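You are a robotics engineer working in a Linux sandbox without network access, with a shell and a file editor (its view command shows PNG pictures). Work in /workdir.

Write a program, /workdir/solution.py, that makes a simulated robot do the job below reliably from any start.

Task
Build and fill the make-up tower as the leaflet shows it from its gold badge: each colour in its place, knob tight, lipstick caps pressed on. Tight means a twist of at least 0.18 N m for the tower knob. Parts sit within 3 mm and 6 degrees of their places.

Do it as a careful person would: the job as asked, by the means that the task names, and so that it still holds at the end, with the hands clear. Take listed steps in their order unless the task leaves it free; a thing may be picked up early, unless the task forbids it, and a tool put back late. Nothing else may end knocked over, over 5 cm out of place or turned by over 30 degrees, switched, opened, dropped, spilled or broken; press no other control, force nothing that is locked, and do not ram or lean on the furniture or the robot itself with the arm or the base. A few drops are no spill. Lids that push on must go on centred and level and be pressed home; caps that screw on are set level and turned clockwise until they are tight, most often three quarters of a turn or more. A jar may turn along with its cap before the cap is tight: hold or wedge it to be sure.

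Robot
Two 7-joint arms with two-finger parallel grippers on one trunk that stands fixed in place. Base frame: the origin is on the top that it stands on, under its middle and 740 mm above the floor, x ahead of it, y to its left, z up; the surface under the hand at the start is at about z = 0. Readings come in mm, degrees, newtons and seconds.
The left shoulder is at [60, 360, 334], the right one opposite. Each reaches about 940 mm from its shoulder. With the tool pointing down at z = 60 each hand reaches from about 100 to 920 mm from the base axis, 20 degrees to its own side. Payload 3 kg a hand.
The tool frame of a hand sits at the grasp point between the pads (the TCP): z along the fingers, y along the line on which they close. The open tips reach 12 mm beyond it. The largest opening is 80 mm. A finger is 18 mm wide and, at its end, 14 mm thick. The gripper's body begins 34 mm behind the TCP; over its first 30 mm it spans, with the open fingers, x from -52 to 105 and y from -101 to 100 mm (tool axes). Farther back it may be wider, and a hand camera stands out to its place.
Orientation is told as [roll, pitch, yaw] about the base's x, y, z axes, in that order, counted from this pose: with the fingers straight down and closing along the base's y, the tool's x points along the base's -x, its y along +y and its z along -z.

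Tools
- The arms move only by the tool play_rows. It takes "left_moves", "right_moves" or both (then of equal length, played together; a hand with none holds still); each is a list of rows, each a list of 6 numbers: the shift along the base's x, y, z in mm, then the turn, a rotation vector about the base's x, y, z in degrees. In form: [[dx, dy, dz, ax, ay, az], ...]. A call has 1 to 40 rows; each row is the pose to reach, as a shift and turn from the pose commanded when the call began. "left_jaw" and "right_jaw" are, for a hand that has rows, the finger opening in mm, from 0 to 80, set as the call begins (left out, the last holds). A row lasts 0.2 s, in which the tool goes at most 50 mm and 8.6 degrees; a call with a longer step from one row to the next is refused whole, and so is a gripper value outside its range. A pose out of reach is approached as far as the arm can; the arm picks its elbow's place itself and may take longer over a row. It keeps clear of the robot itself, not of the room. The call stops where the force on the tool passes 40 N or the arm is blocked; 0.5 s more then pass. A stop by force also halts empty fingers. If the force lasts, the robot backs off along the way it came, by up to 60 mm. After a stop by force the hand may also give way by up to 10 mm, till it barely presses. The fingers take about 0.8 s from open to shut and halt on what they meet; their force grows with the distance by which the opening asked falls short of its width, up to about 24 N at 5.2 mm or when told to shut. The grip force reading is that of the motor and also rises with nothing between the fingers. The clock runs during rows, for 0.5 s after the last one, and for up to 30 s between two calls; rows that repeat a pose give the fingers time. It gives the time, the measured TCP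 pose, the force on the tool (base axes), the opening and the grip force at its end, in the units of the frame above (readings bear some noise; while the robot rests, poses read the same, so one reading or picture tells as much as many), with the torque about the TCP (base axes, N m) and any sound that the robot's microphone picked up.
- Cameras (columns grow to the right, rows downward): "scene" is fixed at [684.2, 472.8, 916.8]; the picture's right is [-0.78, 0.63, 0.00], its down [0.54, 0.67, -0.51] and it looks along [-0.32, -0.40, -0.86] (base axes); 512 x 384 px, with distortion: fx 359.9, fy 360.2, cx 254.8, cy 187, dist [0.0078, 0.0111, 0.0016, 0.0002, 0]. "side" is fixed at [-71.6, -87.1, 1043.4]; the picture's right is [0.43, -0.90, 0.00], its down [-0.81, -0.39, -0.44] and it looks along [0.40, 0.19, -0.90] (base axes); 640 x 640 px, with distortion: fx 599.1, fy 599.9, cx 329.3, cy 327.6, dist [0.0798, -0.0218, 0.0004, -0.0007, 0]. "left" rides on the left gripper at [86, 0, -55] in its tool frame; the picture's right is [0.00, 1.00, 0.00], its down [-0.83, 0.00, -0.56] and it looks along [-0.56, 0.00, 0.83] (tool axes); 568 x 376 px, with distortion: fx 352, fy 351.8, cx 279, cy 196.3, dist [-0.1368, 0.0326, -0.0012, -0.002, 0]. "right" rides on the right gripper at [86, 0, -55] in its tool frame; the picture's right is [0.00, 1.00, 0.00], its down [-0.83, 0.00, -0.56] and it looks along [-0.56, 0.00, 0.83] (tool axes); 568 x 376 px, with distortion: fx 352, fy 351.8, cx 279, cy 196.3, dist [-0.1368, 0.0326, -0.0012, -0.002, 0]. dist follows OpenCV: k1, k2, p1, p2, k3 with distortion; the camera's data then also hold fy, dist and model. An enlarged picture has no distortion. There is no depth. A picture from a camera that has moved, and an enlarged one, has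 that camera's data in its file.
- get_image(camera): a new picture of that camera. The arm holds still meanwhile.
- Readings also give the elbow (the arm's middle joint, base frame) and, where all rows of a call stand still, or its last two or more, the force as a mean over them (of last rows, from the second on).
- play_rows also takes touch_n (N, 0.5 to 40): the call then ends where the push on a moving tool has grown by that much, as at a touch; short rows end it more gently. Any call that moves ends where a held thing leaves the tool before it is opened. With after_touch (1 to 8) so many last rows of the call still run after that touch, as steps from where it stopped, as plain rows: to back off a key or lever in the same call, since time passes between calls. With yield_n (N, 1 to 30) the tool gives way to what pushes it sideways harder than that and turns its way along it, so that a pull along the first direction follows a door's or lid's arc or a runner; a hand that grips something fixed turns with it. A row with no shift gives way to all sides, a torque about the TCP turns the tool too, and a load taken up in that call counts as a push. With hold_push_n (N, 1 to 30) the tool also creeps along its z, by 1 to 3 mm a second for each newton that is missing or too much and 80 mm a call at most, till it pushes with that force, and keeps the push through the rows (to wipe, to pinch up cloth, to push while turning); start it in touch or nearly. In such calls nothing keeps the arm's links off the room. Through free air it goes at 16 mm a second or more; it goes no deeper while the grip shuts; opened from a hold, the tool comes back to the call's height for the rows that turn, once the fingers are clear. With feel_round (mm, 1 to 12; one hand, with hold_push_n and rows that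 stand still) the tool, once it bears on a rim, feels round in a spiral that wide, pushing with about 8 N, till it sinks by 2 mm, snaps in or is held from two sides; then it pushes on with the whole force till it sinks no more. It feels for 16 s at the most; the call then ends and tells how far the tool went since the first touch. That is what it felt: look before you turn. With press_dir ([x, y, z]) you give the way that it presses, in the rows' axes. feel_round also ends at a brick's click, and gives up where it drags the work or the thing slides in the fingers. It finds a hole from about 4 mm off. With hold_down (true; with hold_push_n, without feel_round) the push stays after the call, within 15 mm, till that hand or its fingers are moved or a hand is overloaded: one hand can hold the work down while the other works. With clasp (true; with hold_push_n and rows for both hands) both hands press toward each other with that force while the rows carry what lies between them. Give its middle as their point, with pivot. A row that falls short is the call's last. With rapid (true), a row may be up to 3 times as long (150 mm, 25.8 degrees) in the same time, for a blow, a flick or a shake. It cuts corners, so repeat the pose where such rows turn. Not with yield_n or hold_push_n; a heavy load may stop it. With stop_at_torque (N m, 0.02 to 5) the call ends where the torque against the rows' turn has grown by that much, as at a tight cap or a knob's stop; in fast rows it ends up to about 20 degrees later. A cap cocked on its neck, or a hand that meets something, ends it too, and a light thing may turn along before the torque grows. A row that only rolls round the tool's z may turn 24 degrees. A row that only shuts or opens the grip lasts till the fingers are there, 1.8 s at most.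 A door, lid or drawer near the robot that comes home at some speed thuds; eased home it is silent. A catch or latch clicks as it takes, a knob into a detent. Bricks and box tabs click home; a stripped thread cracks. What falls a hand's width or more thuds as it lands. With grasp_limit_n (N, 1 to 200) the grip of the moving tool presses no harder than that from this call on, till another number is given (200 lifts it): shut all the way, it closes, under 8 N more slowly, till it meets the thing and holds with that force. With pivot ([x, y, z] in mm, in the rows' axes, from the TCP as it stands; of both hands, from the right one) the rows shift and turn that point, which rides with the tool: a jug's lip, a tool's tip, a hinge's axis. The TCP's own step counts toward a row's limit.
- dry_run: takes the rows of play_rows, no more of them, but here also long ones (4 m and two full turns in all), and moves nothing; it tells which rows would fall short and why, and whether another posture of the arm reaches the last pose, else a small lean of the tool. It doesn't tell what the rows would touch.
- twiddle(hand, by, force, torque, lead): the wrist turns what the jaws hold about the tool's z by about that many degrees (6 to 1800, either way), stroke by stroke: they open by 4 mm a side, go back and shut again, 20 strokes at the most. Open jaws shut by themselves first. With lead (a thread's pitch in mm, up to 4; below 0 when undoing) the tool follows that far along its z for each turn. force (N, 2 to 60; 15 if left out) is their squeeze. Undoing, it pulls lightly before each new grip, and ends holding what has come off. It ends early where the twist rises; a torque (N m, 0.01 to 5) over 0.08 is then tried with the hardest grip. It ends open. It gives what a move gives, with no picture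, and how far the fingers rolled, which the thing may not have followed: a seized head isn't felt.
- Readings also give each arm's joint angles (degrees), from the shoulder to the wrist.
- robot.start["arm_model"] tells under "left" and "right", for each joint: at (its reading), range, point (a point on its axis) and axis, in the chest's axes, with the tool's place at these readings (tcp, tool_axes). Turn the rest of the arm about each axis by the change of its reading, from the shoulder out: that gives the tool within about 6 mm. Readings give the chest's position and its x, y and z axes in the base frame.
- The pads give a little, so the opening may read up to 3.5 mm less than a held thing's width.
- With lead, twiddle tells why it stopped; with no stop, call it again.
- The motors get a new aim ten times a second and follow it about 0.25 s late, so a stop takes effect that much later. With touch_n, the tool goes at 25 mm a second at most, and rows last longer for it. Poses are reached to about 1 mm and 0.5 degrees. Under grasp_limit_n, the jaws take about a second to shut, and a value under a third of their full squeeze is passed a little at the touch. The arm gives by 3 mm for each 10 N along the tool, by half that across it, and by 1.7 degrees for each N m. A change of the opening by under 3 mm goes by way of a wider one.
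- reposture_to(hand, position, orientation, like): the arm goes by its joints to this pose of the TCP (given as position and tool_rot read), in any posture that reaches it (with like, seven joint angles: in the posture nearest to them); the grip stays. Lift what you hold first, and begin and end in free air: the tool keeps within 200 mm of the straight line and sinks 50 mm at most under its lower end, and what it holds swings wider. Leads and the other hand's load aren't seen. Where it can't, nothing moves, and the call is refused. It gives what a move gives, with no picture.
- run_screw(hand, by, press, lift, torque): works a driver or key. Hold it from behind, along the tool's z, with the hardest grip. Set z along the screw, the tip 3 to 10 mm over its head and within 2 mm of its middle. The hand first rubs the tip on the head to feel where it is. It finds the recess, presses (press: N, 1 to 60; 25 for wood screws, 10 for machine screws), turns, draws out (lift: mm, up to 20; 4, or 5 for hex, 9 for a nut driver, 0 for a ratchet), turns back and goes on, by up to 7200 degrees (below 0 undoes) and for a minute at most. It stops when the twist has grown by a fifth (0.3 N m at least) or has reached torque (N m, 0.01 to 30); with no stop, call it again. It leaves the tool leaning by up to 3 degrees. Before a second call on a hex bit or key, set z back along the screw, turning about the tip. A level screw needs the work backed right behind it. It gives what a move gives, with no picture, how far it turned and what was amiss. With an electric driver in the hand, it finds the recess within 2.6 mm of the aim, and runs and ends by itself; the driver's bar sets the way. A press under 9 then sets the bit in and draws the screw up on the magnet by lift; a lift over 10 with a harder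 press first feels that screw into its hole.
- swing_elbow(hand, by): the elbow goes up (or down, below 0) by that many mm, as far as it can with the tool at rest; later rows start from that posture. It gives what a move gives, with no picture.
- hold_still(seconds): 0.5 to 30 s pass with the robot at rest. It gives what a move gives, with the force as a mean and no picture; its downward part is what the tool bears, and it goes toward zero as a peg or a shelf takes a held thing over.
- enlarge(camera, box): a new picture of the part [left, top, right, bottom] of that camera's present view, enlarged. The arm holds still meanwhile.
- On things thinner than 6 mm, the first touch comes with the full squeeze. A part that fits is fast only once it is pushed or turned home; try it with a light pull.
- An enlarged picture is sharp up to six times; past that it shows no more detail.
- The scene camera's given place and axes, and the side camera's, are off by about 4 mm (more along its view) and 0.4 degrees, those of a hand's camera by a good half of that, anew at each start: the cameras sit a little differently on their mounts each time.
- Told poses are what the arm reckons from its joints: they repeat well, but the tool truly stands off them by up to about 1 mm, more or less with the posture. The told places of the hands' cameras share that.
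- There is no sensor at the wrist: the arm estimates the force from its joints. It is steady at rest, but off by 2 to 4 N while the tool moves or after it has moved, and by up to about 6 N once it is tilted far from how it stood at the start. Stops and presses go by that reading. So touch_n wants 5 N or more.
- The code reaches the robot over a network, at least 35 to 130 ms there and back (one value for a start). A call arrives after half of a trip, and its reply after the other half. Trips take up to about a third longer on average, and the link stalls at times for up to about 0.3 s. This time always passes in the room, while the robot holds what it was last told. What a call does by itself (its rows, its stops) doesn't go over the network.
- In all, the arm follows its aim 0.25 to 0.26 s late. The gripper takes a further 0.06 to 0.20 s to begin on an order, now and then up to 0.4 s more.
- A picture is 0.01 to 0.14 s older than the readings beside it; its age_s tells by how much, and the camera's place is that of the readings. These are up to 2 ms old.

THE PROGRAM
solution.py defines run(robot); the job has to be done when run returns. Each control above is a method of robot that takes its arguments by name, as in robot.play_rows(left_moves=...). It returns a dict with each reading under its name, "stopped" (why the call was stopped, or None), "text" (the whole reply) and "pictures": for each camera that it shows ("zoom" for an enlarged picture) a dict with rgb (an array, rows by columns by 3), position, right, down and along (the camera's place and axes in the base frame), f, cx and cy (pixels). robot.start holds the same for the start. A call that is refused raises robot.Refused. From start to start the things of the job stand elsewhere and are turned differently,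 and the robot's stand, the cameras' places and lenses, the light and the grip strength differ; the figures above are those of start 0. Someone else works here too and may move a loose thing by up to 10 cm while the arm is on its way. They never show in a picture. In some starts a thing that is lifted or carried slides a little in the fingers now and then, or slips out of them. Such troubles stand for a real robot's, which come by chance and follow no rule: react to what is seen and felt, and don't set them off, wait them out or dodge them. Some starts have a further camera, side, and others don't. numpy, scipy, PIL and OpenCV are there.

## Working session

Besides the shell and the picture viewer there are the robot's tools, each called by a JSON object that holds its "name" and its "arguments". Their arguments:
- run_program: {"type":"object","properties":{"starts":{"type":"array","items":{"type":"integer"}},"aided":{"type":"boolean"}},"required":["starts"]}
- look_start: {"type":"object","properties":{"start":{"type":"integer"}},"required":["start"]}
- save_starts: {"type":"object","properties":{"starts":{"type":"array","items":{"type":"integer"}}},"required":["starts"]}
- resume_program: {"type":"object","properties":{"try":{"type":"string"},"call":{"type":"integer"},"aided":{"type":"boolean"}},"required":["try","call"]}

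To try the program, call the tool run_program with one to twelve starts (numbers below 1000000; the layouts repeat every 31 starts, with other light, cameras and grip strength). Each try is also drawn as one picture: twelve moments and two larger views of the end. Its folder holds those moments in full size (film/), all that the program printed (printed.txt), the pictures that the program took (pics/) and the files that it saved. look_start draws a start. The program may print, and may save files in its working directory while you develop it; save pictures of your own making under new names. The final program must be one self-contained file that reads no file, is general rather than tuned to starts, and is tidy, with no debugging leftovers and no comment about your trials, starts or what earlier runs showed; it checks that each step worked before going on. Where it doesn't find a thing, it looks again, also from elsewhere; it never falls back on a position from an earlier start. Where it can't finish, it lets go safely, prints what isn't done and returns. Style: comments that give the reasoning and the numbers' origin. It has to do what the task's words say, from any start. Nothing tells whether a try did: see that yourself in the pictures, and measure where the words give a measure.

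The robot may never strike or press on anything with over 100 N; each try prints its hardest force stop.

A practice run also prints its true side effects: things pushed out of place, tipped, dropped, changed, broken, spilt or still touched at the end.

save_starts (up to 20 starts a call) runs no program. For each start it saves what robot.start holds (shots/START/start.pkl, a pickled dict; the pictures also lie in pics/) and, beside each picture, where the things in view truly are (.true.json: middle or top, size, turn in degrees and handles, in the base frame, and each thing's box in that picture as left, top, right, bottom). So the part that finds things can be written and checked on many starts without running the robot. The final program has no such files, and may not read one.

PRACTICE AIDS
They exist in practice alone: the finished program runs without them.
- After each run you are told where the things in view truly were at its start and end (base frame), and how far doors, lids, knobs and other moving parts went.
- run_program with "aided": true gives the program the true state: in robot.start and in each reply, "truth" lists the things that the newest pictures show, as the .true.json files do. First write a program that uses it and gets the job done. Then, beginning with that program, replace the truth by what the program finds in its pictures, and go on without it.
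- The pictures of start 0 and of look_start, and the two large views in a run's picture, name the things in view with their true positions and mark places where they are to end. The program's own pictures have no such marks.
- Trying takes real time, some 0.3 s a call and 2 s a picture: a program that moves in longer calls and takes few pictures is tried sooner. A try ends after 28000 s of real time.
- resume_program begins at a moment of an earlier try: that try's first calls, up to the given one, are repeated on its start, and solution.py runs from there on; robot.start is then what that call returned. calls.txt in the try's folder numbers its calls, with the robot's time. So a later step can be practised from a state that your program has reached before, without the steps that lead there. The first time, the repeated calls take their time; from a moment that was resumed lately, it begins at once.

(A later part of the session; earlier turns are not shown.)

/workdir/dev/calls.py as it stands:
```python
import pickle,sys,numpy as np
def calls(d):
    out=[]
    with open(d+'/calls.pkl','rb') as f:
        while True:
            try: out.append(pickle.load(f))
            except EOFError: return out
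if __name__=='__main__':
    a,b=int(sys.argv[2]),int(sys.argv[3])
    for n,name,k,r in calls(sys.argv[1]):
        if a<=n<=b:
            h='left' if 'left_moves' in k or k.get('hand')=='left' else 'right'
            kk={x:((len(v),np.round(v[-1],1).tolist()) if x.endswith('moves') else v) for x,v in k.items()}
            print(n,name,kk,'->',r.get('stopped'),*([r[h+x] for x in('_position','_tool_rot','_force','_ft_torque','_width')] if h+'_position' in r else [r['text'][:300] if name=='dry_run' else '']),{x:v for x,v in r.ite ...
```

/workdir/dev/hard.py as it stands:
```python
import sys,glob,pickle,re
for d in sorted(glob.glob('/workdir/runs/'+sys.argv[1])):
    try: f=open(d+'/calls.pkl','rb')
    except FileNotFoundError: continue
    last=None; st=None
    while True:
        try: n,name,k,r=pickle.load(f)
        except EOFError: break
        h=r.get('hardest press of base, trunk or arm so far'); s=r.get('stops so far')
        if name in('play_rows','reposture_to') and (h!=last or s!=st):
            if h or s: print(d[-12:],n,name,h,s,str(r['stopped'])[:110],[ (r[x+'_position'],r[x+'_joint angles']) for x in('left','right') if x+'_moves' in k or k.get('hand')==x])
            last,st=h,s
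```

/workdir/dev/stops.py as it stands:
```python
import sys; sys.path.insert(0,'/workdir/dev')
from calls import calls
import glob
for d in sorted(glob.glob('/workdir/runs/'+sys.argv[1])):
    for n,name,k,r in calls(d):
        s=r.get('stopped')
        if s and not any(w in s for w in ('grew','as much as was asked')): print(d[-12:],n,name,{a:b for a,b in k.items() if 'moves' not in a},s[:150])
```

{"name": "run_program", "arguments": {"starts": [127,129,132,136,143,146,147,153,154,155,156,162], "aided": false}}

```text
start 127: the program ran to its end; ended at 1173 s after 650 calls; force stops 0; side effects: none; picture: runs/038_start127/film.png
truly, at the start (base frame, mm): make-up tower base middle [250.0, 230.0, 45.0], turned 87.0 degrees; divider fin middle [246.0, 384.0, 32.0], turned -81.0 degrees; blue night cream pot middle [500.0, 495.0, 17.0], turned -120.0 degrees; red lipstick middle [458.0, 131.0, 32.0], turned 159.0 degrees; divider fin middle [280.0, 390.0, 32.0], turned -81.0 degrees; green clay mask pot middle [158.0, 469.0, 17.0], turned -13.0 degrees; pink lipstick middle [494.0, 51.0, 32.0], turned -4.0 degrees; divider fin middle [313.0, 395.0, 32.0], turned -81.0 degrees; yellow lip butter pot middle [382.0, 492.0, 17.0], turned 116.0 degrees; purple lipstick middle [413.0, -12.0, 32.0], turned 124.0 degrees; divider fin middle [347.0, 401.0, 32.0], turned -81.0 degrees; black eye gel pot middle [351.0, 669.0, 17.0], turned 60.0 degrees; orange lipstick middle [466.0, -84.0, 32.0], turned -62.0 degrees; lipstick tray middle [572.0, 371.0, 11.0], turned -79.0 degrees; gold lipstick cap middle [139.0, -1.0, 19.0], turned 126.0 degrees; gold lipstick cap middle [522.0, -44.0, 19.0], turned -56.0 degrees
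truly, at the end (base frame, mm): make-up tower base middle [364.0, 212.0, 45.0], turned -3.0 degrees; divider fin middle [317.0, 214.0, 42.0], turned 177.0 degrees; blue night cream pot middle [325.0, 176.0, 31.0], turned 86.0 degrees; red lipstick middle [361.0, 171.0, 108.0], turned 81.0 degrees; divider fin middle [411.0, 209.0, 42.0], turned -4.0 degrees; green clay mask pot middle [404.0, 246.0, 31.0], turned -18.0 degrees; pink lipstick middle [367.0, 251.0, 108.0], turned 37.0 degrees; divider fin middle [367.0, 259.0, 42.0], turned 87.0 degrees; yellow lip butter pot middle [329.0, 251.0, 31.0], turned -128.0 degrees; purple lipstick middle [404.0, 208.0, 108.0], turned 120.0 degrees; divider fin middle [361.0, 163.0, 42.0], turned -94.0 degrees; black eye gel pot middle [399.0, 172.0, 31.0], turned -34.0 degrees; orange lipstick middle [324.0, 213.0, 108.0], turned -66.0 degrees; lipstick tray middle [364.0, 211.0, 81.0], turned 87.0 degrees; gold lipstick cap middle [361.0, 171.0, 129.0], turned -104.0 degrees; gold lipstick cap middle [404.0, 208.0, 129.0], turned -61.0 degrees

start 129: the program ran to its end; ended at 1162 s after 782 calls; force stops 0; side effects: none; picture: runs/038_start129/film.png
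truly, at the start (base frame, mm): make-up tower base middle [340.0, -21.0, 45.0], turned -94.0 degrees; divider fin middle [197.0, 165.0, 32.0], turned -88.0 degrees; blue night cream pot middle [199.0, 69.0, 17.0], turned 41.0 degrees; red lipstick middle [444.0, -212.0, 32.0], turned -116.0 degrees; divider fin middle [231.0, 166.0, 32.0], turned -88.0 degrees; green clay mask pot middle [423.0, 416.0, 17.0], turned 8.0 degrees; pink lipstick middle [117.0, -13.0, 32.0], turned 87.0 degrees; divider fin middle [265.0, 168.0, 32.0], turned -88.0 degrees; yellow lip butter pot middle [530.0, -5.0, 17.0], turned -119.0 degrees; purple lipstick middle [505.0, -69.0, 32.0], turned -13.0 degrees; divider fin middle [299.0, 169.0, 32.0], turned -88.0 degrees; black eye gel pot middle [298.0, 264.0, 17.0], turned -43.0 degrees; orange lipstick middle [384.0, -181.0, 32.0], turned 84.0 degrees; lipstick tray middle [428.0, 187.0, 11.0], turned -144.0 degrees; gold lipstick cap middle [428.0, -268.0, 19.0], turned 86.0 degrees; gold lipstick cap middle [464.0, -151.0, 19.0], turned 169.0 degrees
truly, at the end (base frame, mm): make-up tower base middle [340.0, -23.0, 45.0], turned -94.0 degrees; divider fin middle [344.0, 25.0, 42.0], turned -94.0 degrees; blue night cream pot middle [307.0, 18.0, 31.0], turned 125.0 degrees; red lipstick middle [299.0, -19.0, 108.0], turned -138.0 degrees; divider fin middle [388.0, -26.0, 42.0], turned 176.0 degrees; green clay mask pot middle [375.0, -63.0, 31.0], turned -40.0 degrees; pink lipstick middle [380.0, -27.0, 108.0], turned -124.0 degrees; divider fin middle [337.0, -70.0, 42.0], turned -94.0 degrees; yellow lip butter pot middle [381.0, 12.0, 31.0], turned -78.0 degrees; purple lipstick middle [336.0, -63.0, 108.0], turned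 26.0 degrees; divider fin middle [293.0, -19.0, 42.0], turned 175.0 degrees; black eye gel pot middle [300.0, -57.0, 31.0], turned -168.0 degrees; orange lipstick middle [343.0, 17.0, 108.0], turned 138.0 degrees; lipstick tray middle [340.0, -23.0, 81.0], turned 175.0 degrees; gold lipstick cap middle [343.0, 17.0, 129.0], turned 80.0 degrees; gold lipstick cap middle [336.0, -63.0, 129.0], turned 162.0 degrees

start 132: the program ran to its end; ended at 901 s after 558 calls; force stops 0; side effects: none; picture: runs/038_start132/film.png
truly, at the start (base frame, mm): make-up tower base middle [375.0, 15.0, 45.0], turned -172.0 degrees; divider fin middle [256.0, 169.0, 32.0], turned -73.0 degrees; blue night cream pot middle [264.0, 478.0, 17.0], turned -44.0 degrees; red lipstick middle [527.0, -22.0, 32.0], turned 45.0 degrees; divider fin middle [288.0, 179.0, 32.0], turned -73.0 degrees; green clay mask pot middle [159.0, 78.0, 17.0], turned -27.0 degrees; pink lipstick middle [536.0, -85.0, 32.0], turned -14.0 degrees; divider fin middle [321.0, 189.0, 32.0], turned -73.0 degrees; yellow lip butter pot middle [96.0, 154.0, 17.0], turned -168.0 degrees; purple lipstick middle [430.0, -262.0, 32.0], turned 148.0 degrees; divider fin middle [353.0, 199.0, 32.0], turned -73.0 degrees; black eye gel pot middle [213.0, 407.0, 17.0], turned -155.0 degrees; orange lipstick middle [549.0, -207.0, 32.0], turned -154.0 degrees; lipstick tray middle [483.0, 220.0, 11.0], turned -152.0 degrees; gold lipstick cap middle [507.0, 71.0, 19.0], turned 166.0 degrees; gold lipstick cap middle [135.0, -69.0, 19.0], turned 166.0 degrees
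truly, at the end (base frame, mm): make-up tower base middle [375.0, 15.0, 45.0], turned -172.0 degrees; divider fin middle [423.0, 21.0, 42.0], turned -172.0 degrees; blue night cream pot middle [408.0, 56.0, 31.0], turned -23.0 degrees; red lipstick middle [370.0, 54.0, 108.0], turned -9.0 degrees; divider fin middle [382.0, -32.0, 42.0], turned -82.0 degrees; green clay mask pot middle [343.0, -27.0, 31.0], turned -111.0 degrees; pink lipstick middle [379.0, -25.0, 108.0], turned -23.0 degrees; divider fin middle [369.0, 62.0, 42.0], turned -82.0 degrees; yellow lip butter pot middle [418.0, -18.0, 31.0], turned 170.0 degrees; purple lipstick middle [335.0, 10.0, 108.0], turned 155.0 degrees; divider fin middle [328.0, 9.0, 42.0], turned -172.0 degrees; black eye gel pot middle [333.0, 46.0, 31.0], turned 17.0 degrees; orange lipstick middle [415.0, 19.0, 108.0], turned -148.0 degrees; lipstick tray middle [375.0, 15.0, 81.0], turned -173.0 degrees; gold lipstick cap middle [379.0, -25.0, 129.0], turned -173.0 degrees; gold lipstick cap middle [370.0, 54.0, 129.0], turned -172.0 degrees

start 136: the program ran to its end; ended at 1087 s after 605 calls; force stops 0; side effects: none; picture: runs/038_start136/film.png
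truly, at the start (base frame, mm): make-up tower base middle [321.0, -223.0, 45.0], turned 95.0 degrees; divider fin middle [269.0, -21.0, 32.0], turned -126.0 degrees; blue night cream pot middle [176.0, -39.0, 17.0], turned -40.0 degrees; red lipstick middle [337.0, -360.0, 32.0], turned -78.0 degrees; divider fin middle [296.0, -41.0, 32.0], turned -126.0 degrees; green clay mask pot middle [437.0, 172.0, 17.0], turned 154.0 degrees; pink lipstick middle [321.0, -455.0, 32.0], turned 175.0 degrees; divider fin middle [324.0, -61.0, 32.0], turned -126.0 degrees; yellow lip butter pot middle [299.0, 189.0, 17.0], turned 109.0 degrees; purple lipstick middle [115.0, -507.0, 32.0], turned -43.0 degrees; divider fin middle [352.0, -81.0, 32.0], turned -126.0 degrees; black eye gel pot middle [107.0, -41.0, 17.0], turned -124.0 degrees; orange lipstick middle [441.0, -369.0, 32.0], turned -57.0 degrees; lipstick tray middle [522.0, 37.0, 11.0], turned 58.0 degrees; gold lipstick cap middle [451.0, -580.0, 19.0], turned -84.0 degrees; gold lipstick cap middle [485.0, -401.0, 19.0], turned 90.0 degrees
truly, at the end (base frame, mm): make-up tower base middle [312.0, -214.0, 45.0], turned -40.0 degrees; divider fin middle [281.0, -250.0, 42.0], turned -130.0 degrees; blue night cream pot middle [258.0, -218.0, 31.0], turned -171.0 degrees; red lipstick middle [286.0, -244.0, 108.0], turned 1.0 degrees; divider fin middle [349.0, -245.0, 42.0], turned 140.0 degrees; green clay mask pot middle [365.0, -209.0, 31.0], turned 130.0 degrees; pink lipstick middle [337.0, -182.0, 108.0], turned 164.0 degrees; divider fin middle [343.0, -177.0, 42.0], turned -129.0 degrees; yellow lip butter pot middle [307.0, -161.0, 31.0], turned 174.0 degrees; purple lipstick middle [342.0,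 -239.0, 108.0], turned 66.0 degrees; divider fin middle [275.0, -183.0, 42.0], turned 140.0 degrees; black eye gel pot middle [317.0, -266.0, 31.0], turned 135.0 degrees; orange lipstick middle [281.0, -187.0, 108.0], turned -52.0 degrees; lipstick tray middle [312.0, -213.0, 81.0], turned 50.0 degrees; gold lipstick cap middle [281.0, -187.0, 129.0], turned -34.0 degrees; gold lipstick cap middle [337.0, -182.0, 129.0], turned 125.0 degrees

start 143: the program ran to its end; ended at 1157 s after 656 calls; force stops 0; side effects: none; picture: runs/038_start143/film.png
truly, at the start (base frame, mm): make-up tower base middle [350.0, 100.0, 45.0], turned -90.0 degrees; divider fin middle [192.0, 296.0, 32.0], turned -104.0 degrees; blue night cream pot middle [144.0, 457.0, 17.0], turned -66.0 degrees; red lipstick middle [363.0, -201.0, 32.0], turned -88.0 degrees; divider fin middle [225.0, 287.0, 32.0], turned -104.0 degrees; green clay mask pot middle [231.0, 415.0, 17.0], turned 63.0 degrees; pink lipstick middle [145.0, -108.0, 32.0], turned -133.0 degrees; divider fin middle [258.0, 279.0, 32.0], turned -104.0 degrees; yellow lip butter pot middle [356.0, 567.0, 17.0], turned -71.0 degrees; purple lipstick middle [468.0, 11.0, 32.0], turned -173.0 degrees; divider fin middle [291.0, 270.0, 32.0], turned -104.0 degrees; black eye gel pot middle [353.0, 241.0, 17.0], turned -42.0 degrees; orange lipstick middle [535.0, -160.0, 32.0], turned -116.0 degrees; lipstick tray middle [399.0, 382.0, 11.0], turned -94.0 degrees; gold lipstick cap middle [503.0, 164.0, 19.0], turned 139.0 degrees; gold lipstick cap middle [224.0, -306.0, 19.0], turned -175.0 degrees
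truly, at the end (base frame, mm): make-up tower base middle [352.0, 99.0, 45.0], turned -179.0 degrees; divider fin middle [353.0, 50.0, 42.0], turned -89.0 degrees; blue night cream pot middle [389.0, 137.0, 31.0], turned -67.0 degrees; red lipstick middle [351.0, 139.0, 108.0], turned -133.0 degrees; divider fin middle [399.0, 100.0, 42.0], turned -178.0 degrees; green clay mask pot middle [315.0, 61.0, 31.0], turned -88.0 degrees; pink lipstick middle [351.0, 58.0, 108.0], turned -88.0 degrees; divider fin middle [304.0, 98.0, 42.0], turned -179.0 degrees; yellow lip butter pot middle [390.0, 62.0, 31.0], turned -145.0 degrees; purple lipstick middle [311.0, 99.0, 108.0], turned -173.0 degrees; divider fin middle [351.0, 147.0, 42.0], turned 90.0 degrees; black eye gel pot middle [314.0, 136.0, 31.0], turned 76.0 degrees; orange lipstick middle [391.0, 99.0, 108.0], turned -116.0 degrees; lipstick tray middle [351.0, 99.0, 81.0], turned -90.0 degrees; gold lipstick cap middle [351.0, 58.0, 129.0], turned 138.0 degrees; gold lipstick cap middle [351.0, 139.0, 129.0], turned 124.0 degrees

start 146: the program ran to its end; ended at 984 s after 577 calls; force stops 0; side effects: none; picture: runs/038_start146/film.png
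truly, at the start (base frame, mm): make-up tower base middle [387.0, -9.0, 45.0], turned -167.0 degrees; divider fin middle [295.0, 189.0, 32.0], turned -85.0 degrees; blue night cream pot middle [458.0, 425.0, 17.0], turned 99.0 degrees; red lipstick middle [409.0, -289.0, 32.0], turned 73.0 degrees; divider fin middle [329.0, 192.0, 32.0], turned -85.0 degrees; green clay mask pot middle [375.0, 311.0, 17.0], turned 148.0 degrees; pink lipstick middle [214.0, -42.0, 32.0], turned -1.0 degrees; divider fin middle [363.0, 195.0, 32.0], turned -85.0 degrees; yellow lip butter pot middle [509.0, 157.0, 17.0], turned 1.0 degrees; purple lipstick middle [383.0, -226.0, 32.0], turned 128.0 degrees; divider fin middle [397.0, 197.0, 32.0], turned -85.0 degrees; black eye gel pot middle [162.0, 448.0, 17.0], turned -68.0 degrees; orange lipstick middle [542.0, -15.0, 32.0], turned 112.0 degrees; lipstick tray middle [522.0, 321.0, 11.0], turned 4.0 degrees; gold lipstick cap middle [152.0, 71.0, 19.0], turned 122.0 degrees; gold lipstick cap middle [359.0, -453.0, 19.0], turned -171.0 degrees
truly, at the end (base frame, mm): make-up tower base middle [386.0, -11.0, 45.0], turned -166.0 degrees; divider fin middle [375.0, 35.0, 42.0], turned -77.0 degrees; blue night cream pot middle [414.0, 35.0, 31.0], turned 157.0 degrees; red lipstick middle [376.0, 27.0, 108.0], turned 41.0 degrees; divider fin middle [339.0, -23.0, 42.0], turned -166.0 degrees; green clay mask pot middle [358.0, -57.0, 31.0], turned 46.0 degrees; pink lipstick middle [395.0, -51.0, 108.0], turned -17.0 degrees; divider fin middle [398.0, -58.0, 42.0], turned -77.0 degrees; yellow lip butter pot middle [432.0, -39.0, 31.0], turned -15.0 degrees; purple lipstick middle [346.0, -21.0, 108.0], turned 141.0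 degrees; divider fin middle [433.0, 0.0, 42.0], turned -166.0 degrees; black eye gel pot middle [340.0, 17.0, 31.0], turned 36.0 degrees; orange lipstick middle [425.0, -2.0, 108.0], turned 140.0 degrees; lipstick tray middle [386.0, -12.0, 81.0], turned 14.0 degrees; gold lipstick cap middle [346.0, -21.0, 129.0], turned 121.0 degrees; gold lipstick cap middle [376.0, 27.0, 129.0], turned -143.0 degrees

start 147: the program ran to its end; ended at 1097 s after 609 calls; force stops 0; side effects: none; picture: runs/038_start147/film.png
truly, at the start (base frame, mm): make-up tower base middle [364.0, 205.0, 45.0], turned 63.0 degrees; divider fin middle [290.0, 438.0, 32.0], turned -115.0 degrees; blue night cream pot middle [122.0, 483.0, 17.0], turned 131.0 degrees; red lipstick middle [76.0, -19.0, 32.0], turned 87.0 degrees; divider fin middle [321.0, 424.0, 32.0], turned -115.0 degrees; green clay mask pot middle [222.0, 387.0, 17.0], turned -77.0 degrees; pink lipstick middle [193.0, 285.0, 32.0], turned 175.0 degrees; divider fin middle [352.0, 410.0, 32.0], turned -115.0 degrees; yellow lip butter pot middle [376.0, 569.0, 17.0], turned 112.0 degrees; purple lipstick middle [153.0, 265.0, 32.0], turned 7.0 degrees; divider fin middle [383.0, 395.0, 32.0], turned -115.0 degrees; black eye gel pot middle [344.0, 640.0, 17.0], turned 177.0 degrees; orange lipstick middle [513.0, 57.0, 32.0], turned -4.0 degrees; lipstick tray middle [570.0, 459.0, 11.0], turned 146.0 degrees; gold lipstick cap middle [423.0, 34.0, 19.0], turned -6.0 degrees; gold lipstick cap middle [110.0, -88.0, 19.0], turned 51.0 degrees
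truly, at the end (base frame, mm): make-up tower base middle [365.0, 145.0, 45.0], turned 109.0 degrees; divider fin middle [381.0, 100.0, 42.0], turned 108.0 degrees; blue night cream pot middle [412.0, 121.0, 31.0], turned 44.0 degrees; red lipstick middle [402.0, 158.0, 108.0], turned 151.0 degrees; divider fin middle [321.0, 130.0, 42.0], turned -161.0 degrees; green clay mask pot middle [319.0, 168.0, 31.0], turned 91.0 degrees; pink lipstick middle [326.0, 131.0, 108.0], turned 90.0 degrees; divider fin middle [350.0, 190.0, 42.0], turned -71.0 degrees; yellow lip butter pot middle [342.0, 96.0, 31.0], turned -34.0 degrees; purple lipstick middle [351.0, 183.0, 108.0], turned 71.0 degrees; divider fin middle [410.0, 160.0, 42.0], turned -160.0 degrees; black eye gel pot middle [389.0, 193.0, 31.0], turned -162.0 degrees; orange lipstick middle [378.0, 107.0, 108.0], turned -30.0 degrees; lipstick tray middle [365.0, 145.0, 81.0], turned -161.0 degrees; gold lipstick cap middle [326.0, 131.0, 129.0], turned -93.0 degrees; gold lipstick cap middle [402.0, 158.0, 129.0], turned 40.0 degrees

start 153: the program ran to its end; ended at 946 s after 558 calls; force stops 0; side effects: none; picture: runs/038_start153/film.png
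truly, at the start (base frame, mm): make-up tower base middle [455.0, 74.0, 45.0], turned 14.0 degrees; divider fin middle [283.0, 367.0, 32.0], turned -122.0 degrees; blue night cream pot middle [507.0, 240.0, 17.0], turned 168.0 degrees; red lipstick middle [200.0, 224.0, 32.0], turned 16.0 degrees; divider fin middle [311.0, 349.0, 32.0], turned -122.0 degrees; green clay mask pot middle [170.0, 471.0, 17.0], turned 43.0 degrees; pink lipstick middle [103.0, -10.0, 32.0], turned -105.0 degrees; divider fin middle [340.0, 331.0, 32.0], turned -122.0 degrees; yellow lip butter pot middle [279.0, 185.0, 17.0], turned -5.0 degrees; purple lipstick middle [449.0, -147.0, 32.0], turned -171.0 degrees; divider fin middle [369.0, 312.0, 32.0], turned -122.0 degrees; black eye gel pot middle [333.0, 524.0, 17.0], turned -42.0 degrees; orange lipstick middle [118.0, -75.0, 32.0], turned -155.0 degrees; lipstick tray middle [493.0, 423.0, 11.0], turned -18.0 degrees; gold lipstick cap middle [201.0, -111.0, 19.0], turned -85.0 degrees; gold lipstick cap middle [105.0, -150.0, 19.0], turned -172.0 degrees
truly, at the end (base frame, mm): make-up tower base middle [454.0, 73.0, 45.0], turned 13.0 degrees; divider fin middle [500.0, 84.0, 42.0], turned 13.0 degrees; blue night cream pot middle [426.0, 28.0, 31.0], turned 60.0 degrees; red lipstick middle [462.0, 34.0, 108.0], turned -151.0 degrees; divider fin middle [408.0, 63.0, 42.0], turned -167.0 degrees; green clay mask pot middle [482.0, 118.0, 31.0], turned 54.0 degrees; pink lipstick middle [444.0, 112.0, 108.0], turned -123.0 degrees; divider fin middle [443.0, 119.0, 42.0], turned 104.0 degrees; yellow lip butter pot middle [409.0, 101.0, 31.0], turned 113.0 degrees; purple lipstick middle [492.0, 81.0, 108.0], turned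 -173.0 degrees; divider fin middle [465.0, 26.0, 42.0], turned 103.0 degrees; black eye gel pot middle [499.0, 45.0, 31.0], turned -104.0 degrees; orange lipstick middle [415.0, 63.0, 108.0], turned 112.0 degrees; lipstick tray middle [454.0, 73.0, 81.0], turned 13.0 degrees; gold lipstick cap middle [492.0, 81.0, 129.0], turned -74.0 degrees; gold lipstick cap middle [462.0, 34.0, 129.0], turned -54.0 degrees

start 154: the program ran to its end; ended at 1065 s after 632 calls; force stops 0; side effects: none; picture: runs/038_start154/film.png
truly, at the start (base frame, mm): make-up tower base middle [350.0, 0.0, 45.0], turned -90.0 degrees; divider fin middle [278.0, 190.0, 32.0], turned -111.0 degrees; blue night cream pot middle [504.0, 352.0, 17.0], turned 85.0 degrees; red lipstick middle [204.0, -93.0, 32.0], turned 102.0 degrees; divider fin middle [310.0, 178.0, 32.0], turned -111.0 degrees; green clay mask pot middle [208.0, 337.0, 17.0], turned -30.0 degrees; pink lipstick middle [449.0, -360.0, 32.0], turned -1.0 degrees; divider fin middle [342.0, 166.0, 32.0], turned -111.0 degrees; yellow lip butter pot middle [191.0, 29.0, 17.0], turned 157.0 degrees; purple lipstick middle [380.0, -127.0, 32.0], turned 98.0 degrees; divider fin middle [374.0, 154.0, 32.0], turned -111.0 degrees; black eye gel pot middle [148.0, 124.0, 17.0], turned -129.0 degrees; orange lipstick middle [211.0, -32.0, 32.0], turned 83.0 degrees; lipstick tray middle [492.0, 244.0, 11.0], turned -84.0 degrees; gold lipstick cap middle [504.0, 53.0, 19.0], turned -109.0 degrees; gold lipstick cap middle [462.0, -290.0, 19.0], turned -108.0 degrees
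truly, at the end (base frame, mm): make-up tower base middle [351.0, -1.0, 45.0], turned -93.0 degrees; divider fin middle [304.0, 1.0, 42.0], turned 177.0 degrees; blue night cream pot middle [315.0, 37.0, 31.0], turned -17.0 degrees; red lipstick middle [311.0, 0.0, 108.0], turned 99.0 degrees; divider fin middle [348.0, -48.0, 42.0], turned -93.0 degrees; green clay mask pot middle [387.0, -40.0, 31.0], turned -49.0 degrees; pink lipstick middle [391.0, -4.0, 108.0], turned -3.0 degrees; divider fin middle [399.0, -3.0, 42.0], turned 178.0 degrees; yellow lip butter pot middle [390.0, 35.0, 31.0], turned 109.0 degrees; purple lipstick middle [349.0, -42.0, 108.0], turned 170.0 degrees; divider fin middle [352.0, 47.0, 42.0], turned -93.0 degrees; black eye gel pot middle [312.0, -36.0, 31.0], turned 152.0 degrees; orange lipstick middle [352.0, 38.0, 108.0], turned 95.0 degrees; lipstick tray middle [351.0, -2.0, 81.0], turned -93.0 degrees; gold lipstick cap middle [352.0, 38.0, 129.0], turned -98.0 degrees; gold lipstick cap middle [311.0, 0.0, 129.0], turned -110.0 degrees

start 155: the program ran to its end; ended at 1013 s after 561 calls; force stops 0; side effects: none; picture: runs/038_start155/film.png
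truly, at the start (base frame, mm): make-up tower base middle [199.0, 34.0, 45.0], turned -85.0 degrees; divider fin middle [176.0, 226.0, 32.0], turned -104.0 degrees; blue night cream pot middle [364.0, 459.0, 17.0], turned 95.0 degrees; red lipstick middle [466.0, -229.0, 32.0], turned -36.0 degrees; divider fin middle [209.0, 218.0, 32.0], turned -104.0 degrees; green clay mask pot middle [541.0, 427.0, 17.0], turned -8.0 degrees; pink lipstick middle [349.0, -129.0, 32.0], turned -126.0 degrees; divider fin middle [242.0, 209.0, 32.0], turned -104.0 degrees; yellow lip butter pot middle [443.0, 450.0, 17.0], turned -46.0 degrees; purple lipstick middle [326.0, -337.0, 32.0], turned -73.0 degrees; divider fin middle [275.0, 201.0, 32.0], turned -104.0 degrees; black eye gel pot middle [184.0, 422.0, 17.0], turned -75.0 degrees; orange lipstick middle [400.0, -53.0, 32.0], turned -159.0 degrees; lipstick tray middle [412.0, 261.0, 11.0], turned -121.0 degrees; gold lipstick cap middle [186.0, -204.0, 19.0], turned 45.0 degrees; gold lipstick cap middle [485.0, 22.0, 19.0], turned 88.0 degrees
truly, at the end (base frame, mm): make-up tower base middle [301.0, 25.0, 45.0], turned 7.0 degrees; divider fin middle [253.0, 19.0, 42.0], turned -173.0 degrees; blue night cream pot middle [268.0, -18.0, 31.0], turned -49.0 degrees; red lipstick middle [305.0, -16.0, 108.0], turned -75.0 degrees; divider fin middle [295.0, 73.0, 42.0], turned 97.0 degrees; green clay mask pot middle [334.0, 67.0, 31.0], turned 44.0 degrees; pink lipstick middle [296.0, 65.0, 108.0], turned -60.0 degrees; divider fin middle [349.0, 31.0, 42.0], turned -174.0 degrees; yellow lip butter pot middle [259.0, 57.0, 31.0], turned -144.0 degrees; purple lipstick middle [340.0, 29.0, 108.0], turned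 -67.0 degrees; divider fin middle [307.0, -24.0, 42.0], turned 97.0 degrees; black eye gel pot middle [343.0, -9.0, 31.0], turned -98.0 degrees; orange lipstick middle [261.0, 20.0, 108.0], turned 88.0 degrees; lipstick tray middle [301.0, 25.0, 81.0], turned -174.0 degrees; gold lipstick cap middle [305.0, -16.0, 129.0], turned 171.0 degrees; gold lipstick cap middle [296.0, 65.0, 129.0], turned 79.0 degrees

start 156: the program ran to its end; ended at 1368 s after 740 calls; force stops 0; side effects: none; picture: runs/038_start156/film.png
truly, at the start (base frame, mm): make-up tower base middle [350.0, 0.0, 45.0], turned -90.0 degrees; divider fin middle [158.0, 170.0, 32.0], turned -100.0 degrees; blue night cream pot middle [224.0, -56.0, 17.0], turned -101.0 degrees; red lipstick middle [453.0, -189.0, 32.0], turned -50.0 degrees; divider fin middle [191.0, 164.0, 32.0], turned -100.0 degrees; green clay mask pot middle [374.0, 445.0, 17.0], turned 105.0 degrees; pink lipstick middle [404.0, -330.0, 32.0], turned -176.0 degrees; divider fin middle [225.0, 158.0, 32.0], turned -100.0 degrees; yellow lip butter pot middle [308.0, 312.0, 17.0], turned -83.0 degrees; purple lipstick middle [215.0, -130.0, 32.0], turned 76.0 degrees; divider fin middle [258.0, 152.0, 32.0], turned -100.0 degrees; black eye gel pot middle [477.0, 349.0, 17.0], turned -138.0 degrees; orange lipstick middle [475.0, -279.0, 32.0], turned -17.0 degrees; lipstick tray middle [478.0, 206.0, 11.0], turned -91.0 degrees; gold lipstick cap middle [534.0, 40.0, 19.0], turned -117.0 degrees; gold lipstick cap middle [198.0, -360.0, 19.0], turned 40.0 degrees
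truly, at the end (base frame, mm): make-up tower base middle [351.0, 0.0, 45.0], turned -87.0 degrees; divider fin middle [349.0, 48.0, 42.0], turned 94.0 degrees; blue night cream pot middle [312.0, 36.0, 31.0], turned -39.0 degrees; red lipstick middle [312.0, -3.0, 108.0], turned -46.0 degrees; divider fin middle [400.0, 3.0, 42.0], turned -177.0 degrees; green clay mask pot middle [392.0, -35.0, 31.0], turned 47.0 degrees; pink lipstick middle [391.0, 2.0, 108.0], turned -172.0 degrees; divider fin middle [355.0, -48.0, 42.0], turned -87.0 degrees; yellow lip butter pot middle [387.0, 40.0, 31.0], turned 85.0 degrees; purple lipstick middle [354.0, -41.0, 108.0], turned 35.0 degrees; divider fin middle [304.0, -3.0, 42.0], turned -177.0 degrees; black eye gel pot middle [317.0, -40.0, 31.0], turned 124.0 degrees; orange lipstick middle [349.0, 40.0, 108.0], turned -44.0 degrees; lipstick tray middle [352.0, 0.0, 81.0], turned -86.0 degrees; gold lipstick cap middle [391.0, 2.0, 129.0], turned -114.0 degrees; gold lipstick cap middle [312.0, -3.0, 129.0], turned -15.0 degrees

start 162: the program ran to its end; ended at 1143 s after 662 calls; force stops 0; side effects: none; picture: runs/038_start162/film.png
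truly, at the start (base frame, mm): make-up tower base middle [250.0, -200.0, 45.0], turned -90.0 degrees; divider fin middle [245.0, -17.0, 32.0], turned -68.0 degrees; blue night cream pot middle [24.0, -198.0, 17.0], turned 42.0 degrees; red lipstick middle [160.0, -69.0, 32.0], turned -174.0 degrees; divider fin middle [276.0, -4.0, 32.0], turned -68.0 degrees; green clay mask pot middle [58.0, 131.0, 17.0], turned 103.0 degrees; pink lipstick middle [468.0, -449.0, 32.0], turned 67.0 degrees; divider fin middle [308.0, 8.0, 32.0], turned -68.0 degrees; yellow lip butter pot middle [411.0, 119.0, 17.0], turned -94.0 degrees; purple lipstick middle [244.0, -341.0, 32.0], turned 146.0 degrees; divider fin middle [340.0, 21.0, 32.0], turned -68.0 degrees; black eye gel pot middle [-71.0, -64.0, 17.0], turned 75.0 degrees; orange lipstick middle [345.0, -455.0, 32.0], turned 107.0 degrees; lipstick tray middle [429.0, -148.0, 11.0], turned 6.0 degrees; gold lipstick cap middle [455.0, -331.0, 19.0], turned 92.0 degrees; gold lipstick cap middle [222.0, -417.0, 19.0], turned 105.0 degrees
truly, at the end (base frame, mm): make-up tower base middle [262.0, -160.0, 45.0], turned 92.0 degrees; divider fin middle [260.0, -113.0, 42.0], turned -88.0 degrees; blue night cream pot middle [301.0, -197.0, 31.0], turned -48.0 degrees; red lipstick middle [303.0, -159.0, 108.0], turned 84.0 degrees; divider fin middle [264.0, -208.0, 42.0], turned 91.0 degrees; green clay mask pot middle [223.0, -123.0, 31.0], turned -121.0 degrees; pink lipstick middle [222.0, -162.0, 108.0], turned 69.0 degrees; divider fin middle [213.0, -162.0, 42.0], turned -178.0 degrees; yellow lip butter pot middle [225.0, -199.0, 31.0], turned 106.0 degrees; purple lipstick middle [261.0, -120.0, 108.0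], turned 58.0 degrees; divider fin middle [310.0, -159.0, 42.0], turned 2.0 degrees; black eye gel pot middle [298.0, -121.0, 31.0], turned -105.0 degrees; orange lipstick middle [264.0, -201.0, 108.0], turned 169.0 degrees; lipstick tray middle [262.0, -160.0, 81.0], turned 2.0 degrees; gold lipstick cap middle [264.0, -201.0, 129.0], turned 124.0 degrees; gold lipstick cap middle [303.0, -159.0, 129.0], turned 137.0 degrees
```

```bash
cd /workdir; python3 dev/hard.py '038_*' 2>&1 | tail -40; python3 dev/stops.py '038_*' 2>&1 | tail -40; for d in runs/038_*; do echo $d $(cat $d/printed.txt | tail -2 | tr '\n' ' '); done
```

```text
038_start154 245 play_rows {} stopped in row 9 (right hand): the held thing left the tool; the commanded pose is now the measured one
runs/038_start127
runs/038_start129
runs/038_start132
runs/038_start136
runs/038_start143
runs/038_start146
runs/038_start147
runs/038_start153
runs/038_start154
runs/038_start155
runs/038_start156
runs/038_start162
```

```bash
cd /workdir; for d in runs/038_*; do echo "== $d"; n=$(find $d -name notes.txt); grep -h -E "TROUBLE|DROPPED|twist|FALLEN|ASIDE|width" $n | cut -c1-170; done
```

```text
== runs/038_start127
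27 width -1 [452.0] [0.08 0.11 0.12 0.13] 752.0
27 width 1 [] [] 784.0
131 TROUBLE OutOfReach('the left hand has no way there')
133 TROUBLE OutOfReach('the left hand has no way there')
135 TROUBLE OutOfReach('the left hand has no way there')
152 TROUBLE OutOfReach('the left hand has no way there')
153 TROUBLE OutOfReach('the right hand has no way there')
171 TROUBLE OutOfReach('the right hand has no way there')
179 ASIDE
210 TROUBLE OutOfReach('the left hand has no way there')
211 TROUBLE OutOfReach('the left hand has no way there')
478 twist 0.27 True
== runs/038_start129
26 width -1 [652.0] [0.08 0.09 0.08 0.08] 764.0
26 width 1 [648.0] [0.20 0.39 0.40 0.40] 776.0
274 twist -0.16 False
301 twist -0.16 False
327 twist 0.03 False
355 twist 0.00 False
392 twist 0.01 False
419 twist -0.02 False
446 twist 0.18 False
472 twist 0.00 False
498 twist 0.10 False
524 twist -0.02 False
558 TROUBLE Trouble("the knob doesn't get tight")
588 twist 0.19 True
606 twist 0.29 True
== runs/038_start132
26 width -1 [648.0] [0.04 0.09 0.09 0.08] 760.0
26 width 1 [648.0] [0.12 0.34 0.35 0.33] 784.0
357 twist 0.36 False
383 twist 0.25 True
== runs/038_start136
27 width -1 [] [] 752.0
27 width 1 [452.0] [0.26 0.35 0.36 0.37] 776.0
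349 twist -0.01 False
411 twist 0.25 True
423 ASIDE
== runs/038_start143
26 width -1 [548.0] [0.06 0.12 0.12 0.11] 752.0
26 width 1 [748.0] [0.18 0.37 0.36] 780.0
65 TROUBLE OutOfReach('the right hand has no way there')
91 TROUBLE OutOfReach('the left hand has no way there')
93 TROUBLE OutOfReach('the left hand has no way there')
95 TROUBLE OutOfReach('the left hand has no way there')
97 TROUBLE OutOfReach('the left hand has no way there')
99 TROUBLE OutOfReach('the left hand has no way there')
108 ASIDE
145 ASIDE
159 TROUBLE OutOfReach('it leans')
228 TROUBLE OutOfReach('the right hand has no way there')
229 TROUBLE OutOfReach('the right hand has no way there')
443 twist 0.14 True
461 twist 0.18 True
479 twist 0.23 True
== runs/038_start146
26 width -1 [652.0] [0.07 0.09 0.08 0.08] 756.0
26 width 1 [648.0] [0.10 0.36 0.35 0.36] 780.0
358 twist 0.25 True
389 TROUBLE Lost("the pink lipstick isn't where it was")
== runs/038_start147
27 width -1 [452.0] [0.09 0.11 0.12 0.14] 760.0
27 width 1 [] [] 780.0
107 TROUBLE OutOfReach('the right hand has no way there')
256 TROUBLE OutOfReach('the right hand has no way there')
257 TROUBLE OutOfReach('the right hand has no way there')
396 twist 0.30 True
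402 TROUBLE OutOfReach('the right hand has no way there')
403 TROUBLE OutOfReach('the left hand has no way there')
404 TROUBLE OutOfReach('the left hand has no way there')
405 TROUBLE OutOfReach('the left hand has no way there')
413 ASIDE
489 ASIDE
== runs/038_start153
27 width -1 [552.0] [0.04 0.12 0.11 0.10] 764.0
27 width 1 [744.0] [0.08 0.37 0.36] 776.0
364 twist 0.20 True
396 ASIDE
== runs/038_start154
26 width -1 [652.0] [0.06 0.09 0.08 0.07] 756.0
26 width 1 [648.0] [0.12 0.38 0.38 0.38] 780.0
190 TROUBLE Lost("the blue pot isn't where it was")
245 DROPPED tray <456.8 166.3 208.0|-86.1 s0.5> stopped in row 9 (right hand): the held thing left the tool; the commanded pose is now the measured one thud
245 TROUBLE Lost("the tray isn't where it was")
421 twist 0.14 True
439 twist 0.17 True
457 twist 0.22 True
== runs/038_start155
26 width -1 [600.0] [0.09 0.11 0.10 0.09] 752.0
26 width 1 [696.0] [0.05 0.36 0.36 0.36] 776.0
60 TROUBLE OutOfReach('the right hand has no way there')
383 twist 0.38 True
== runs/038_start156
26 width -1 [652.0] [0.07 0.09 0.08 0.08] 760.0
26 width 1 [648.0] [0.06 0.41 0.41 0.41] 784.0
122 TROUBLE Lost("the black pot isn't where it was")
185 TROUBLE Lost("the black pot can't be gripped")
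540 twist 0.34 False
566 twist 0.36 True
== runs/038_start162
27 width -1 [] [] 756.0
27 width 1 [452.0] [0.12 0.39 0.38 0.39] 784.0
147 TROUBLE OutOfReach('the right hand has no way there')
235 TROUBLE OutOfReach('the right hand has no way there')
284 TROUBLE Lost("the knob isn't where it was")
324 ASIDE
470 twist 0.41 True
481 ASIDE
638 TROUBLE OutOfReach('the left hand has no way there')
639 TROUBLE OutOfReach('the left hand has no way there')
```

View /workdir/runs/038_start147/film.png

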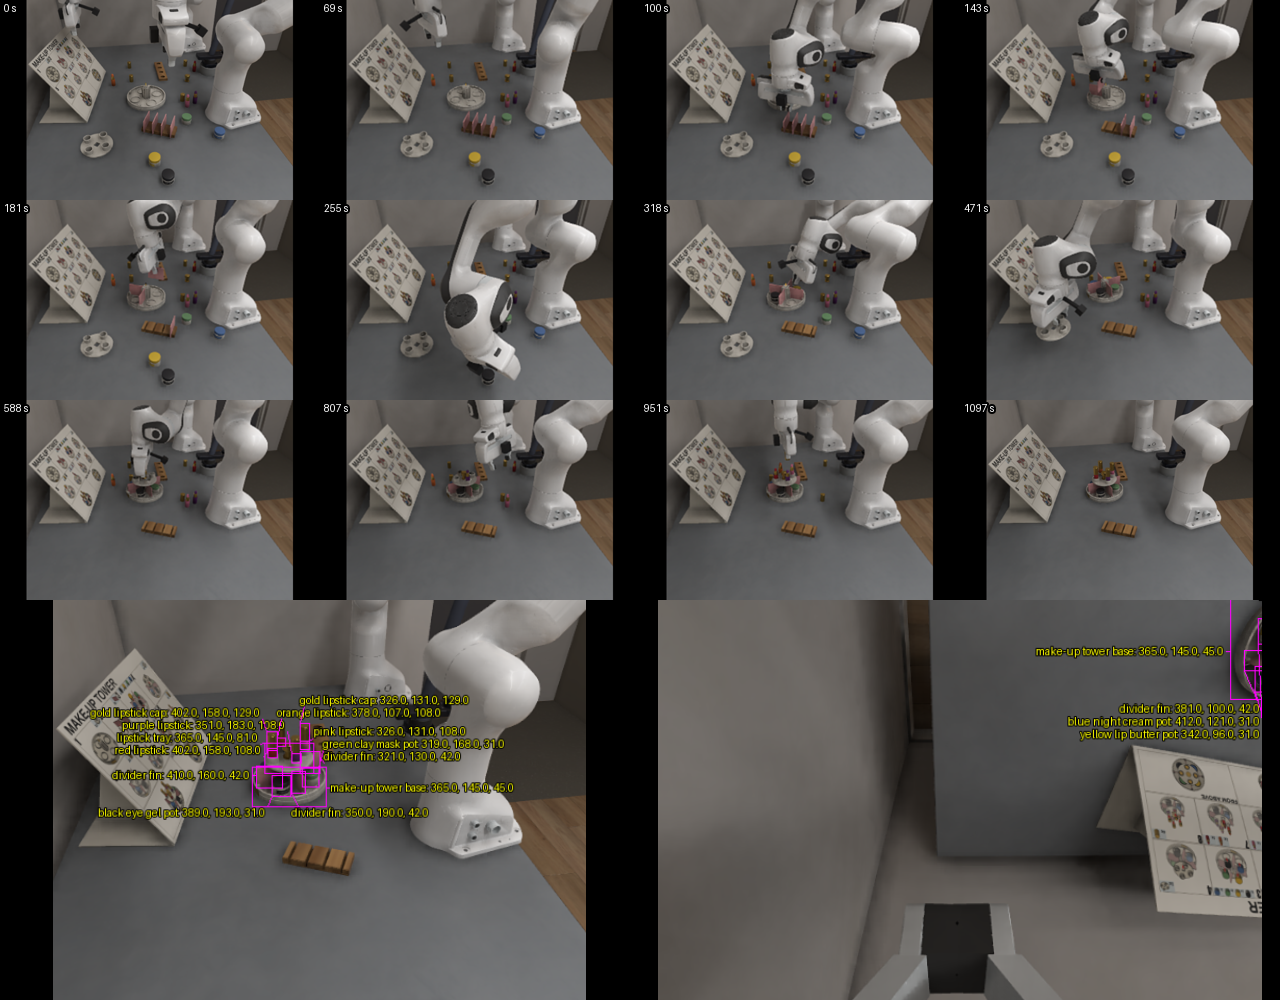

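```bash
cd /workdir; n=$(find runs/038_start129 -name notes.txt); awk '$1>=245 && $1<=612' $n | grep -E "turned|twist|stroke|TROUBLE|locate|down|released" | cut -c1-170 | awk 'NR<=75'; echo ...; awk '$1>=520 && $1<=612' $n | grep -E "turned|twist|stroke|TROUBLE|locate|down|released|torques" | cut -c1-170
```

```text
246 locate tray [-0.02 0.07 -0.39 0.00 0.00 -0.00] 0.56
253 turned 90.0 None 3.6 3.5 12.3 0.30 None
254 turned 180.0 None 3.6 3.6 13.2 0.22 None
255 turned 270.0 the torque grew by the amount  3.6 0.00 1.70 0.21 None
268 turned 6.0 None 3.6 3.5 8.0 0.23 None
269 turned 12.0 None 3.6 3.5 8.2 0.24 None
270 turned 18.0 None 3.6 3.5 8.4 0.15 None
271 turned 24.0 None 3.6 3.6 8.7 0.28 None
272 turned 30.0 None 3.6 3.6 9.0 0.23 None
273 turned 36.0 None 3.6 3.6 9.0 0.15 None
274 turned 42.0 None 3.6 3.5 9.1 0.09 None
274 twist -0.16 False
282 turned 90.0 None 3.4 3.3 8.4 0.21 None
283 turned 180.0 the torque grew by the amount  3.4 0.00 1.30 0.34 None
295 turned 6.0 None 3.4 3.4 8.2 0.18 None
296 turned 12.0 None 3.4 3.4 7.4 0.14 None
297 turned 18.0 None 3.4 3.4 7.2 0.27 None
298 turned 24.0 None 3.4 3.5 8.5 0.35 None
299 turned 30.0 None 3.4 3.5 6.7 0.16 None
300 turned 36.0 None 3.4 3.4 7.0 0.43 None
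301 turned 42.0 None 3.4 3.4 7.5 0.25 None
301 twist -0.16 False
309 turned 90.0 the torque grew by the amount  4.2 0.00 0.00 0.18 None
321 turned 6.0 None 3.6 3.6 7.9 0.20 None
322 turned 12.0 None 3.6 3.6 9.7 0.36 None
323 turned 18.0 None 3.6 3.6 10.5 0.39 None
324 turned 24.0 None 3.6 3.6 9.6 0.01 None
325 turned 30.0 None 3.6 3.6 8.7 0.19 None
326 turned 36.0 None 3.6 3.6 9.7 0.10 None
327 turned 42.0 None 3.6 3.6 9.7 0.25 None
327 twist 0.03 False
334 turned 90.0 None 3.4 3.3 10.6 0.21 None
335 turned 180.0 None 3.4 3.4 12.7 0.09 None
336 turned 270.0 the torque grew by the amount  3.4 0.00 0.90 0.46 None
349 turned 6.0 None 3.3 3.3 7.3 0.09 None
350 turned 12.0 None 3.3 3.3 7.7 0.28 None
351 turned 18.0 None 3.3 3.3 8.3 0.43 None
352 turned 24.0 None 3.3 3.4 7.8 0.23 None
353 turned 30.0 None 3.3 3.3 8.4 0.38 None
354 turned 36.0 None 3.3 3.3 8.4 0.31 None
355 turned 42.0 None 3.3 3.3 8.2 0.35 None
355 twist 0.00 False
363 turned 90.0 None 4.1 4.1 11.8 0.11 None
364 turned 180.0 None 4.1 4.1 11.6 0.23 None
365 turned 270.0 None 4.1 4.1 11.8 0.23 None
374 turned 90.0 the torque grew by the amount  3.2 0.00 0.60 0.26 None
386 turned 6.0 None 3.4 3.4 7.8 0.14 None
387 turned 12.0 None 3.4 3.4 7.3 0.06 None
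388 turned 18.0 None 3.4 3.3 8.3 0.23 None
389 turned 24.0 None 3.4 3.5 8.0 0.01 None
390 turned 30.0 None 3.4 3.5 8.3 0.18 None
391 turned 36.0 None 3.4 3.5 7.8 0.07 None
392 turned 42.0 None 3.4 3.5 9.0 0.12 None
392 twist 0.01 False
400 turned 90.0 None 3.9 3.7 10.1 -0.02 None
401 turned 180.0 the torque grew by the amount  3.9 0.00 0.00 0.29 None
413 turned 6.0 None 3.5 3.4 7.7 0.33 None
414 turned 12.0 None 3.5 3.4 7.3 0.27 None
415 turned 18.0 None 3.5 3.4 7.7 0.34 None
416 turned 24.0 None 3.5 3.5 7.6 0.20 None
417 turned 30.0 None 3.5 3.5 6.7 0.38 None
418 turned 36.0 None 3.5 3.5 6.5 0.30 None
419 turned 42.0 None 3.5 3.4 6.9 0.10 None
419 twist -0.02 False
427 turned 90.0 None 3.5 3.5 8.9 0.05 None
428 turned 180.0 the torque grew by the amount  3.5 0.00 0.80 0.23 None
440 turned 6.0 None 3.6 3.6 8.1 0.21 None
441 turned 12.0 None 3.6 3.6 7.6 0.30 None
442 turned 18.0 None 3.6 3.6 7.7 0.14 None
443 turned 24.0 None 3.6 3.6 6.9 0.26 None
444 turned 30.0 None 3.6 3.6 6.7 0.33 None
445 turned 36.0 None 3.6 3.6 6.8 0.19 None
446 turned 42.0 None 3.6 3.6 6.7 0.27 None
446 twist 0.18 False
454 turned 90.0 the torque grew by the amount  4.2 0.00 0.90 0.31 None
...
520 turned 18.0 None 3.6 3.6 9.9 0.29 None
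521 turned 24.0 None 3.6 3.6 9.8 0.24 None
522 turned 30.0 None 3.6 3.6 9.4 0.22 None
523 turned 36.0 None 3.6 3.6 8.8 0.34 None
524 turned 42.0 None 3.6 3.6 9.7 0.23 None
524 twist -0.02 False
532 turned 90.0 None 3.3 3.4 6.2 0.36 None
533 turned 180.0 None 3.3 3.4 8.6 0.22 None
534 turned 270.0 None 3.3 3.3 11.7 0.35 None
543 turned 90.0 None 3.8 3.7 12.1 0.36 None
544 turned 180.0 None 3.8 3.9 12.3 0.27 None
545 turned 270.0 None 3.8 3.7 14.9 0.35 None
554 turned 90.0 the torque grew by the amount  3.5 0.00 1.60 0.10 None
558 locate base [-0.19 -0.77 -0.52 0.00 0.00 0.03] 0.52
558 locate tray [-0.25 -0.33 -0.11 0.00 0.00 -0.22] 0.56
558 TROUBLE Trouble("the knob doesn't get tight")
558 stroke left 60 -210
561 locate base [0.54 0.39 -0.63 0.00 0.00 0.25] 0.49
561 locate tray [-0.25 -0.30 -0.23 0.00 0.00 -0.24] 0.55
563 locate tray [-0.21 -0.01 -0.42 0.00 0.00 -0.03] 0.56
570 turned 90.0 the torque grew by the amount  3.7 0.00 1.50 0.09 None
576 torques [0.28 0.28 0.28 0.31]
582 turned 6.0 None 3.4 3.4 7.9 0.61 None
583 turned 12.0 None 3.4 3.1 8.4 0.52 None
584 turned 18.0 None 3.4 2.75 8.5 0.47 None
585 turned 24.0 None 3.4 2.67 6.6 0.47 None
586 turned 30.0 None 3.4 2.48 5.9 0.56 None
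587 turned 36.0 None 3.4 2.10 4.9 0.43 None
588 turned 42.0 None 3.4 2.02 4.0 0.43 None
588 twist 0.19 True
594 torques [0.29 0.25 0.29 0.27]
600 turned 6.0 None 3.9 3.5 11.7 0.36 None
601 turned 12.0 None 3.9 3.1 8.6 0.64 None
602 turned 18.0 None 3.9 3.0 9.5 0.59 None
603 turned 24.0 None 3.9 2.77 9.5 0.48 None
604 turned 30.0 None 3.9 2.38 6.5 0.58 None
605 turned 36.0 None 3.9 2.20 6.9 0.69 None
606 turned 42.0 None 3.9 2.12 6.8 0.39 None
606 twist 0.29 True
609 locate base [0.56 -0.03 -0.58 0.00 0.00 0.04] 0.49
609 locate tray [-0.30 -0.18 -0.20 0.00 0.00 -0.10] 0.53
```

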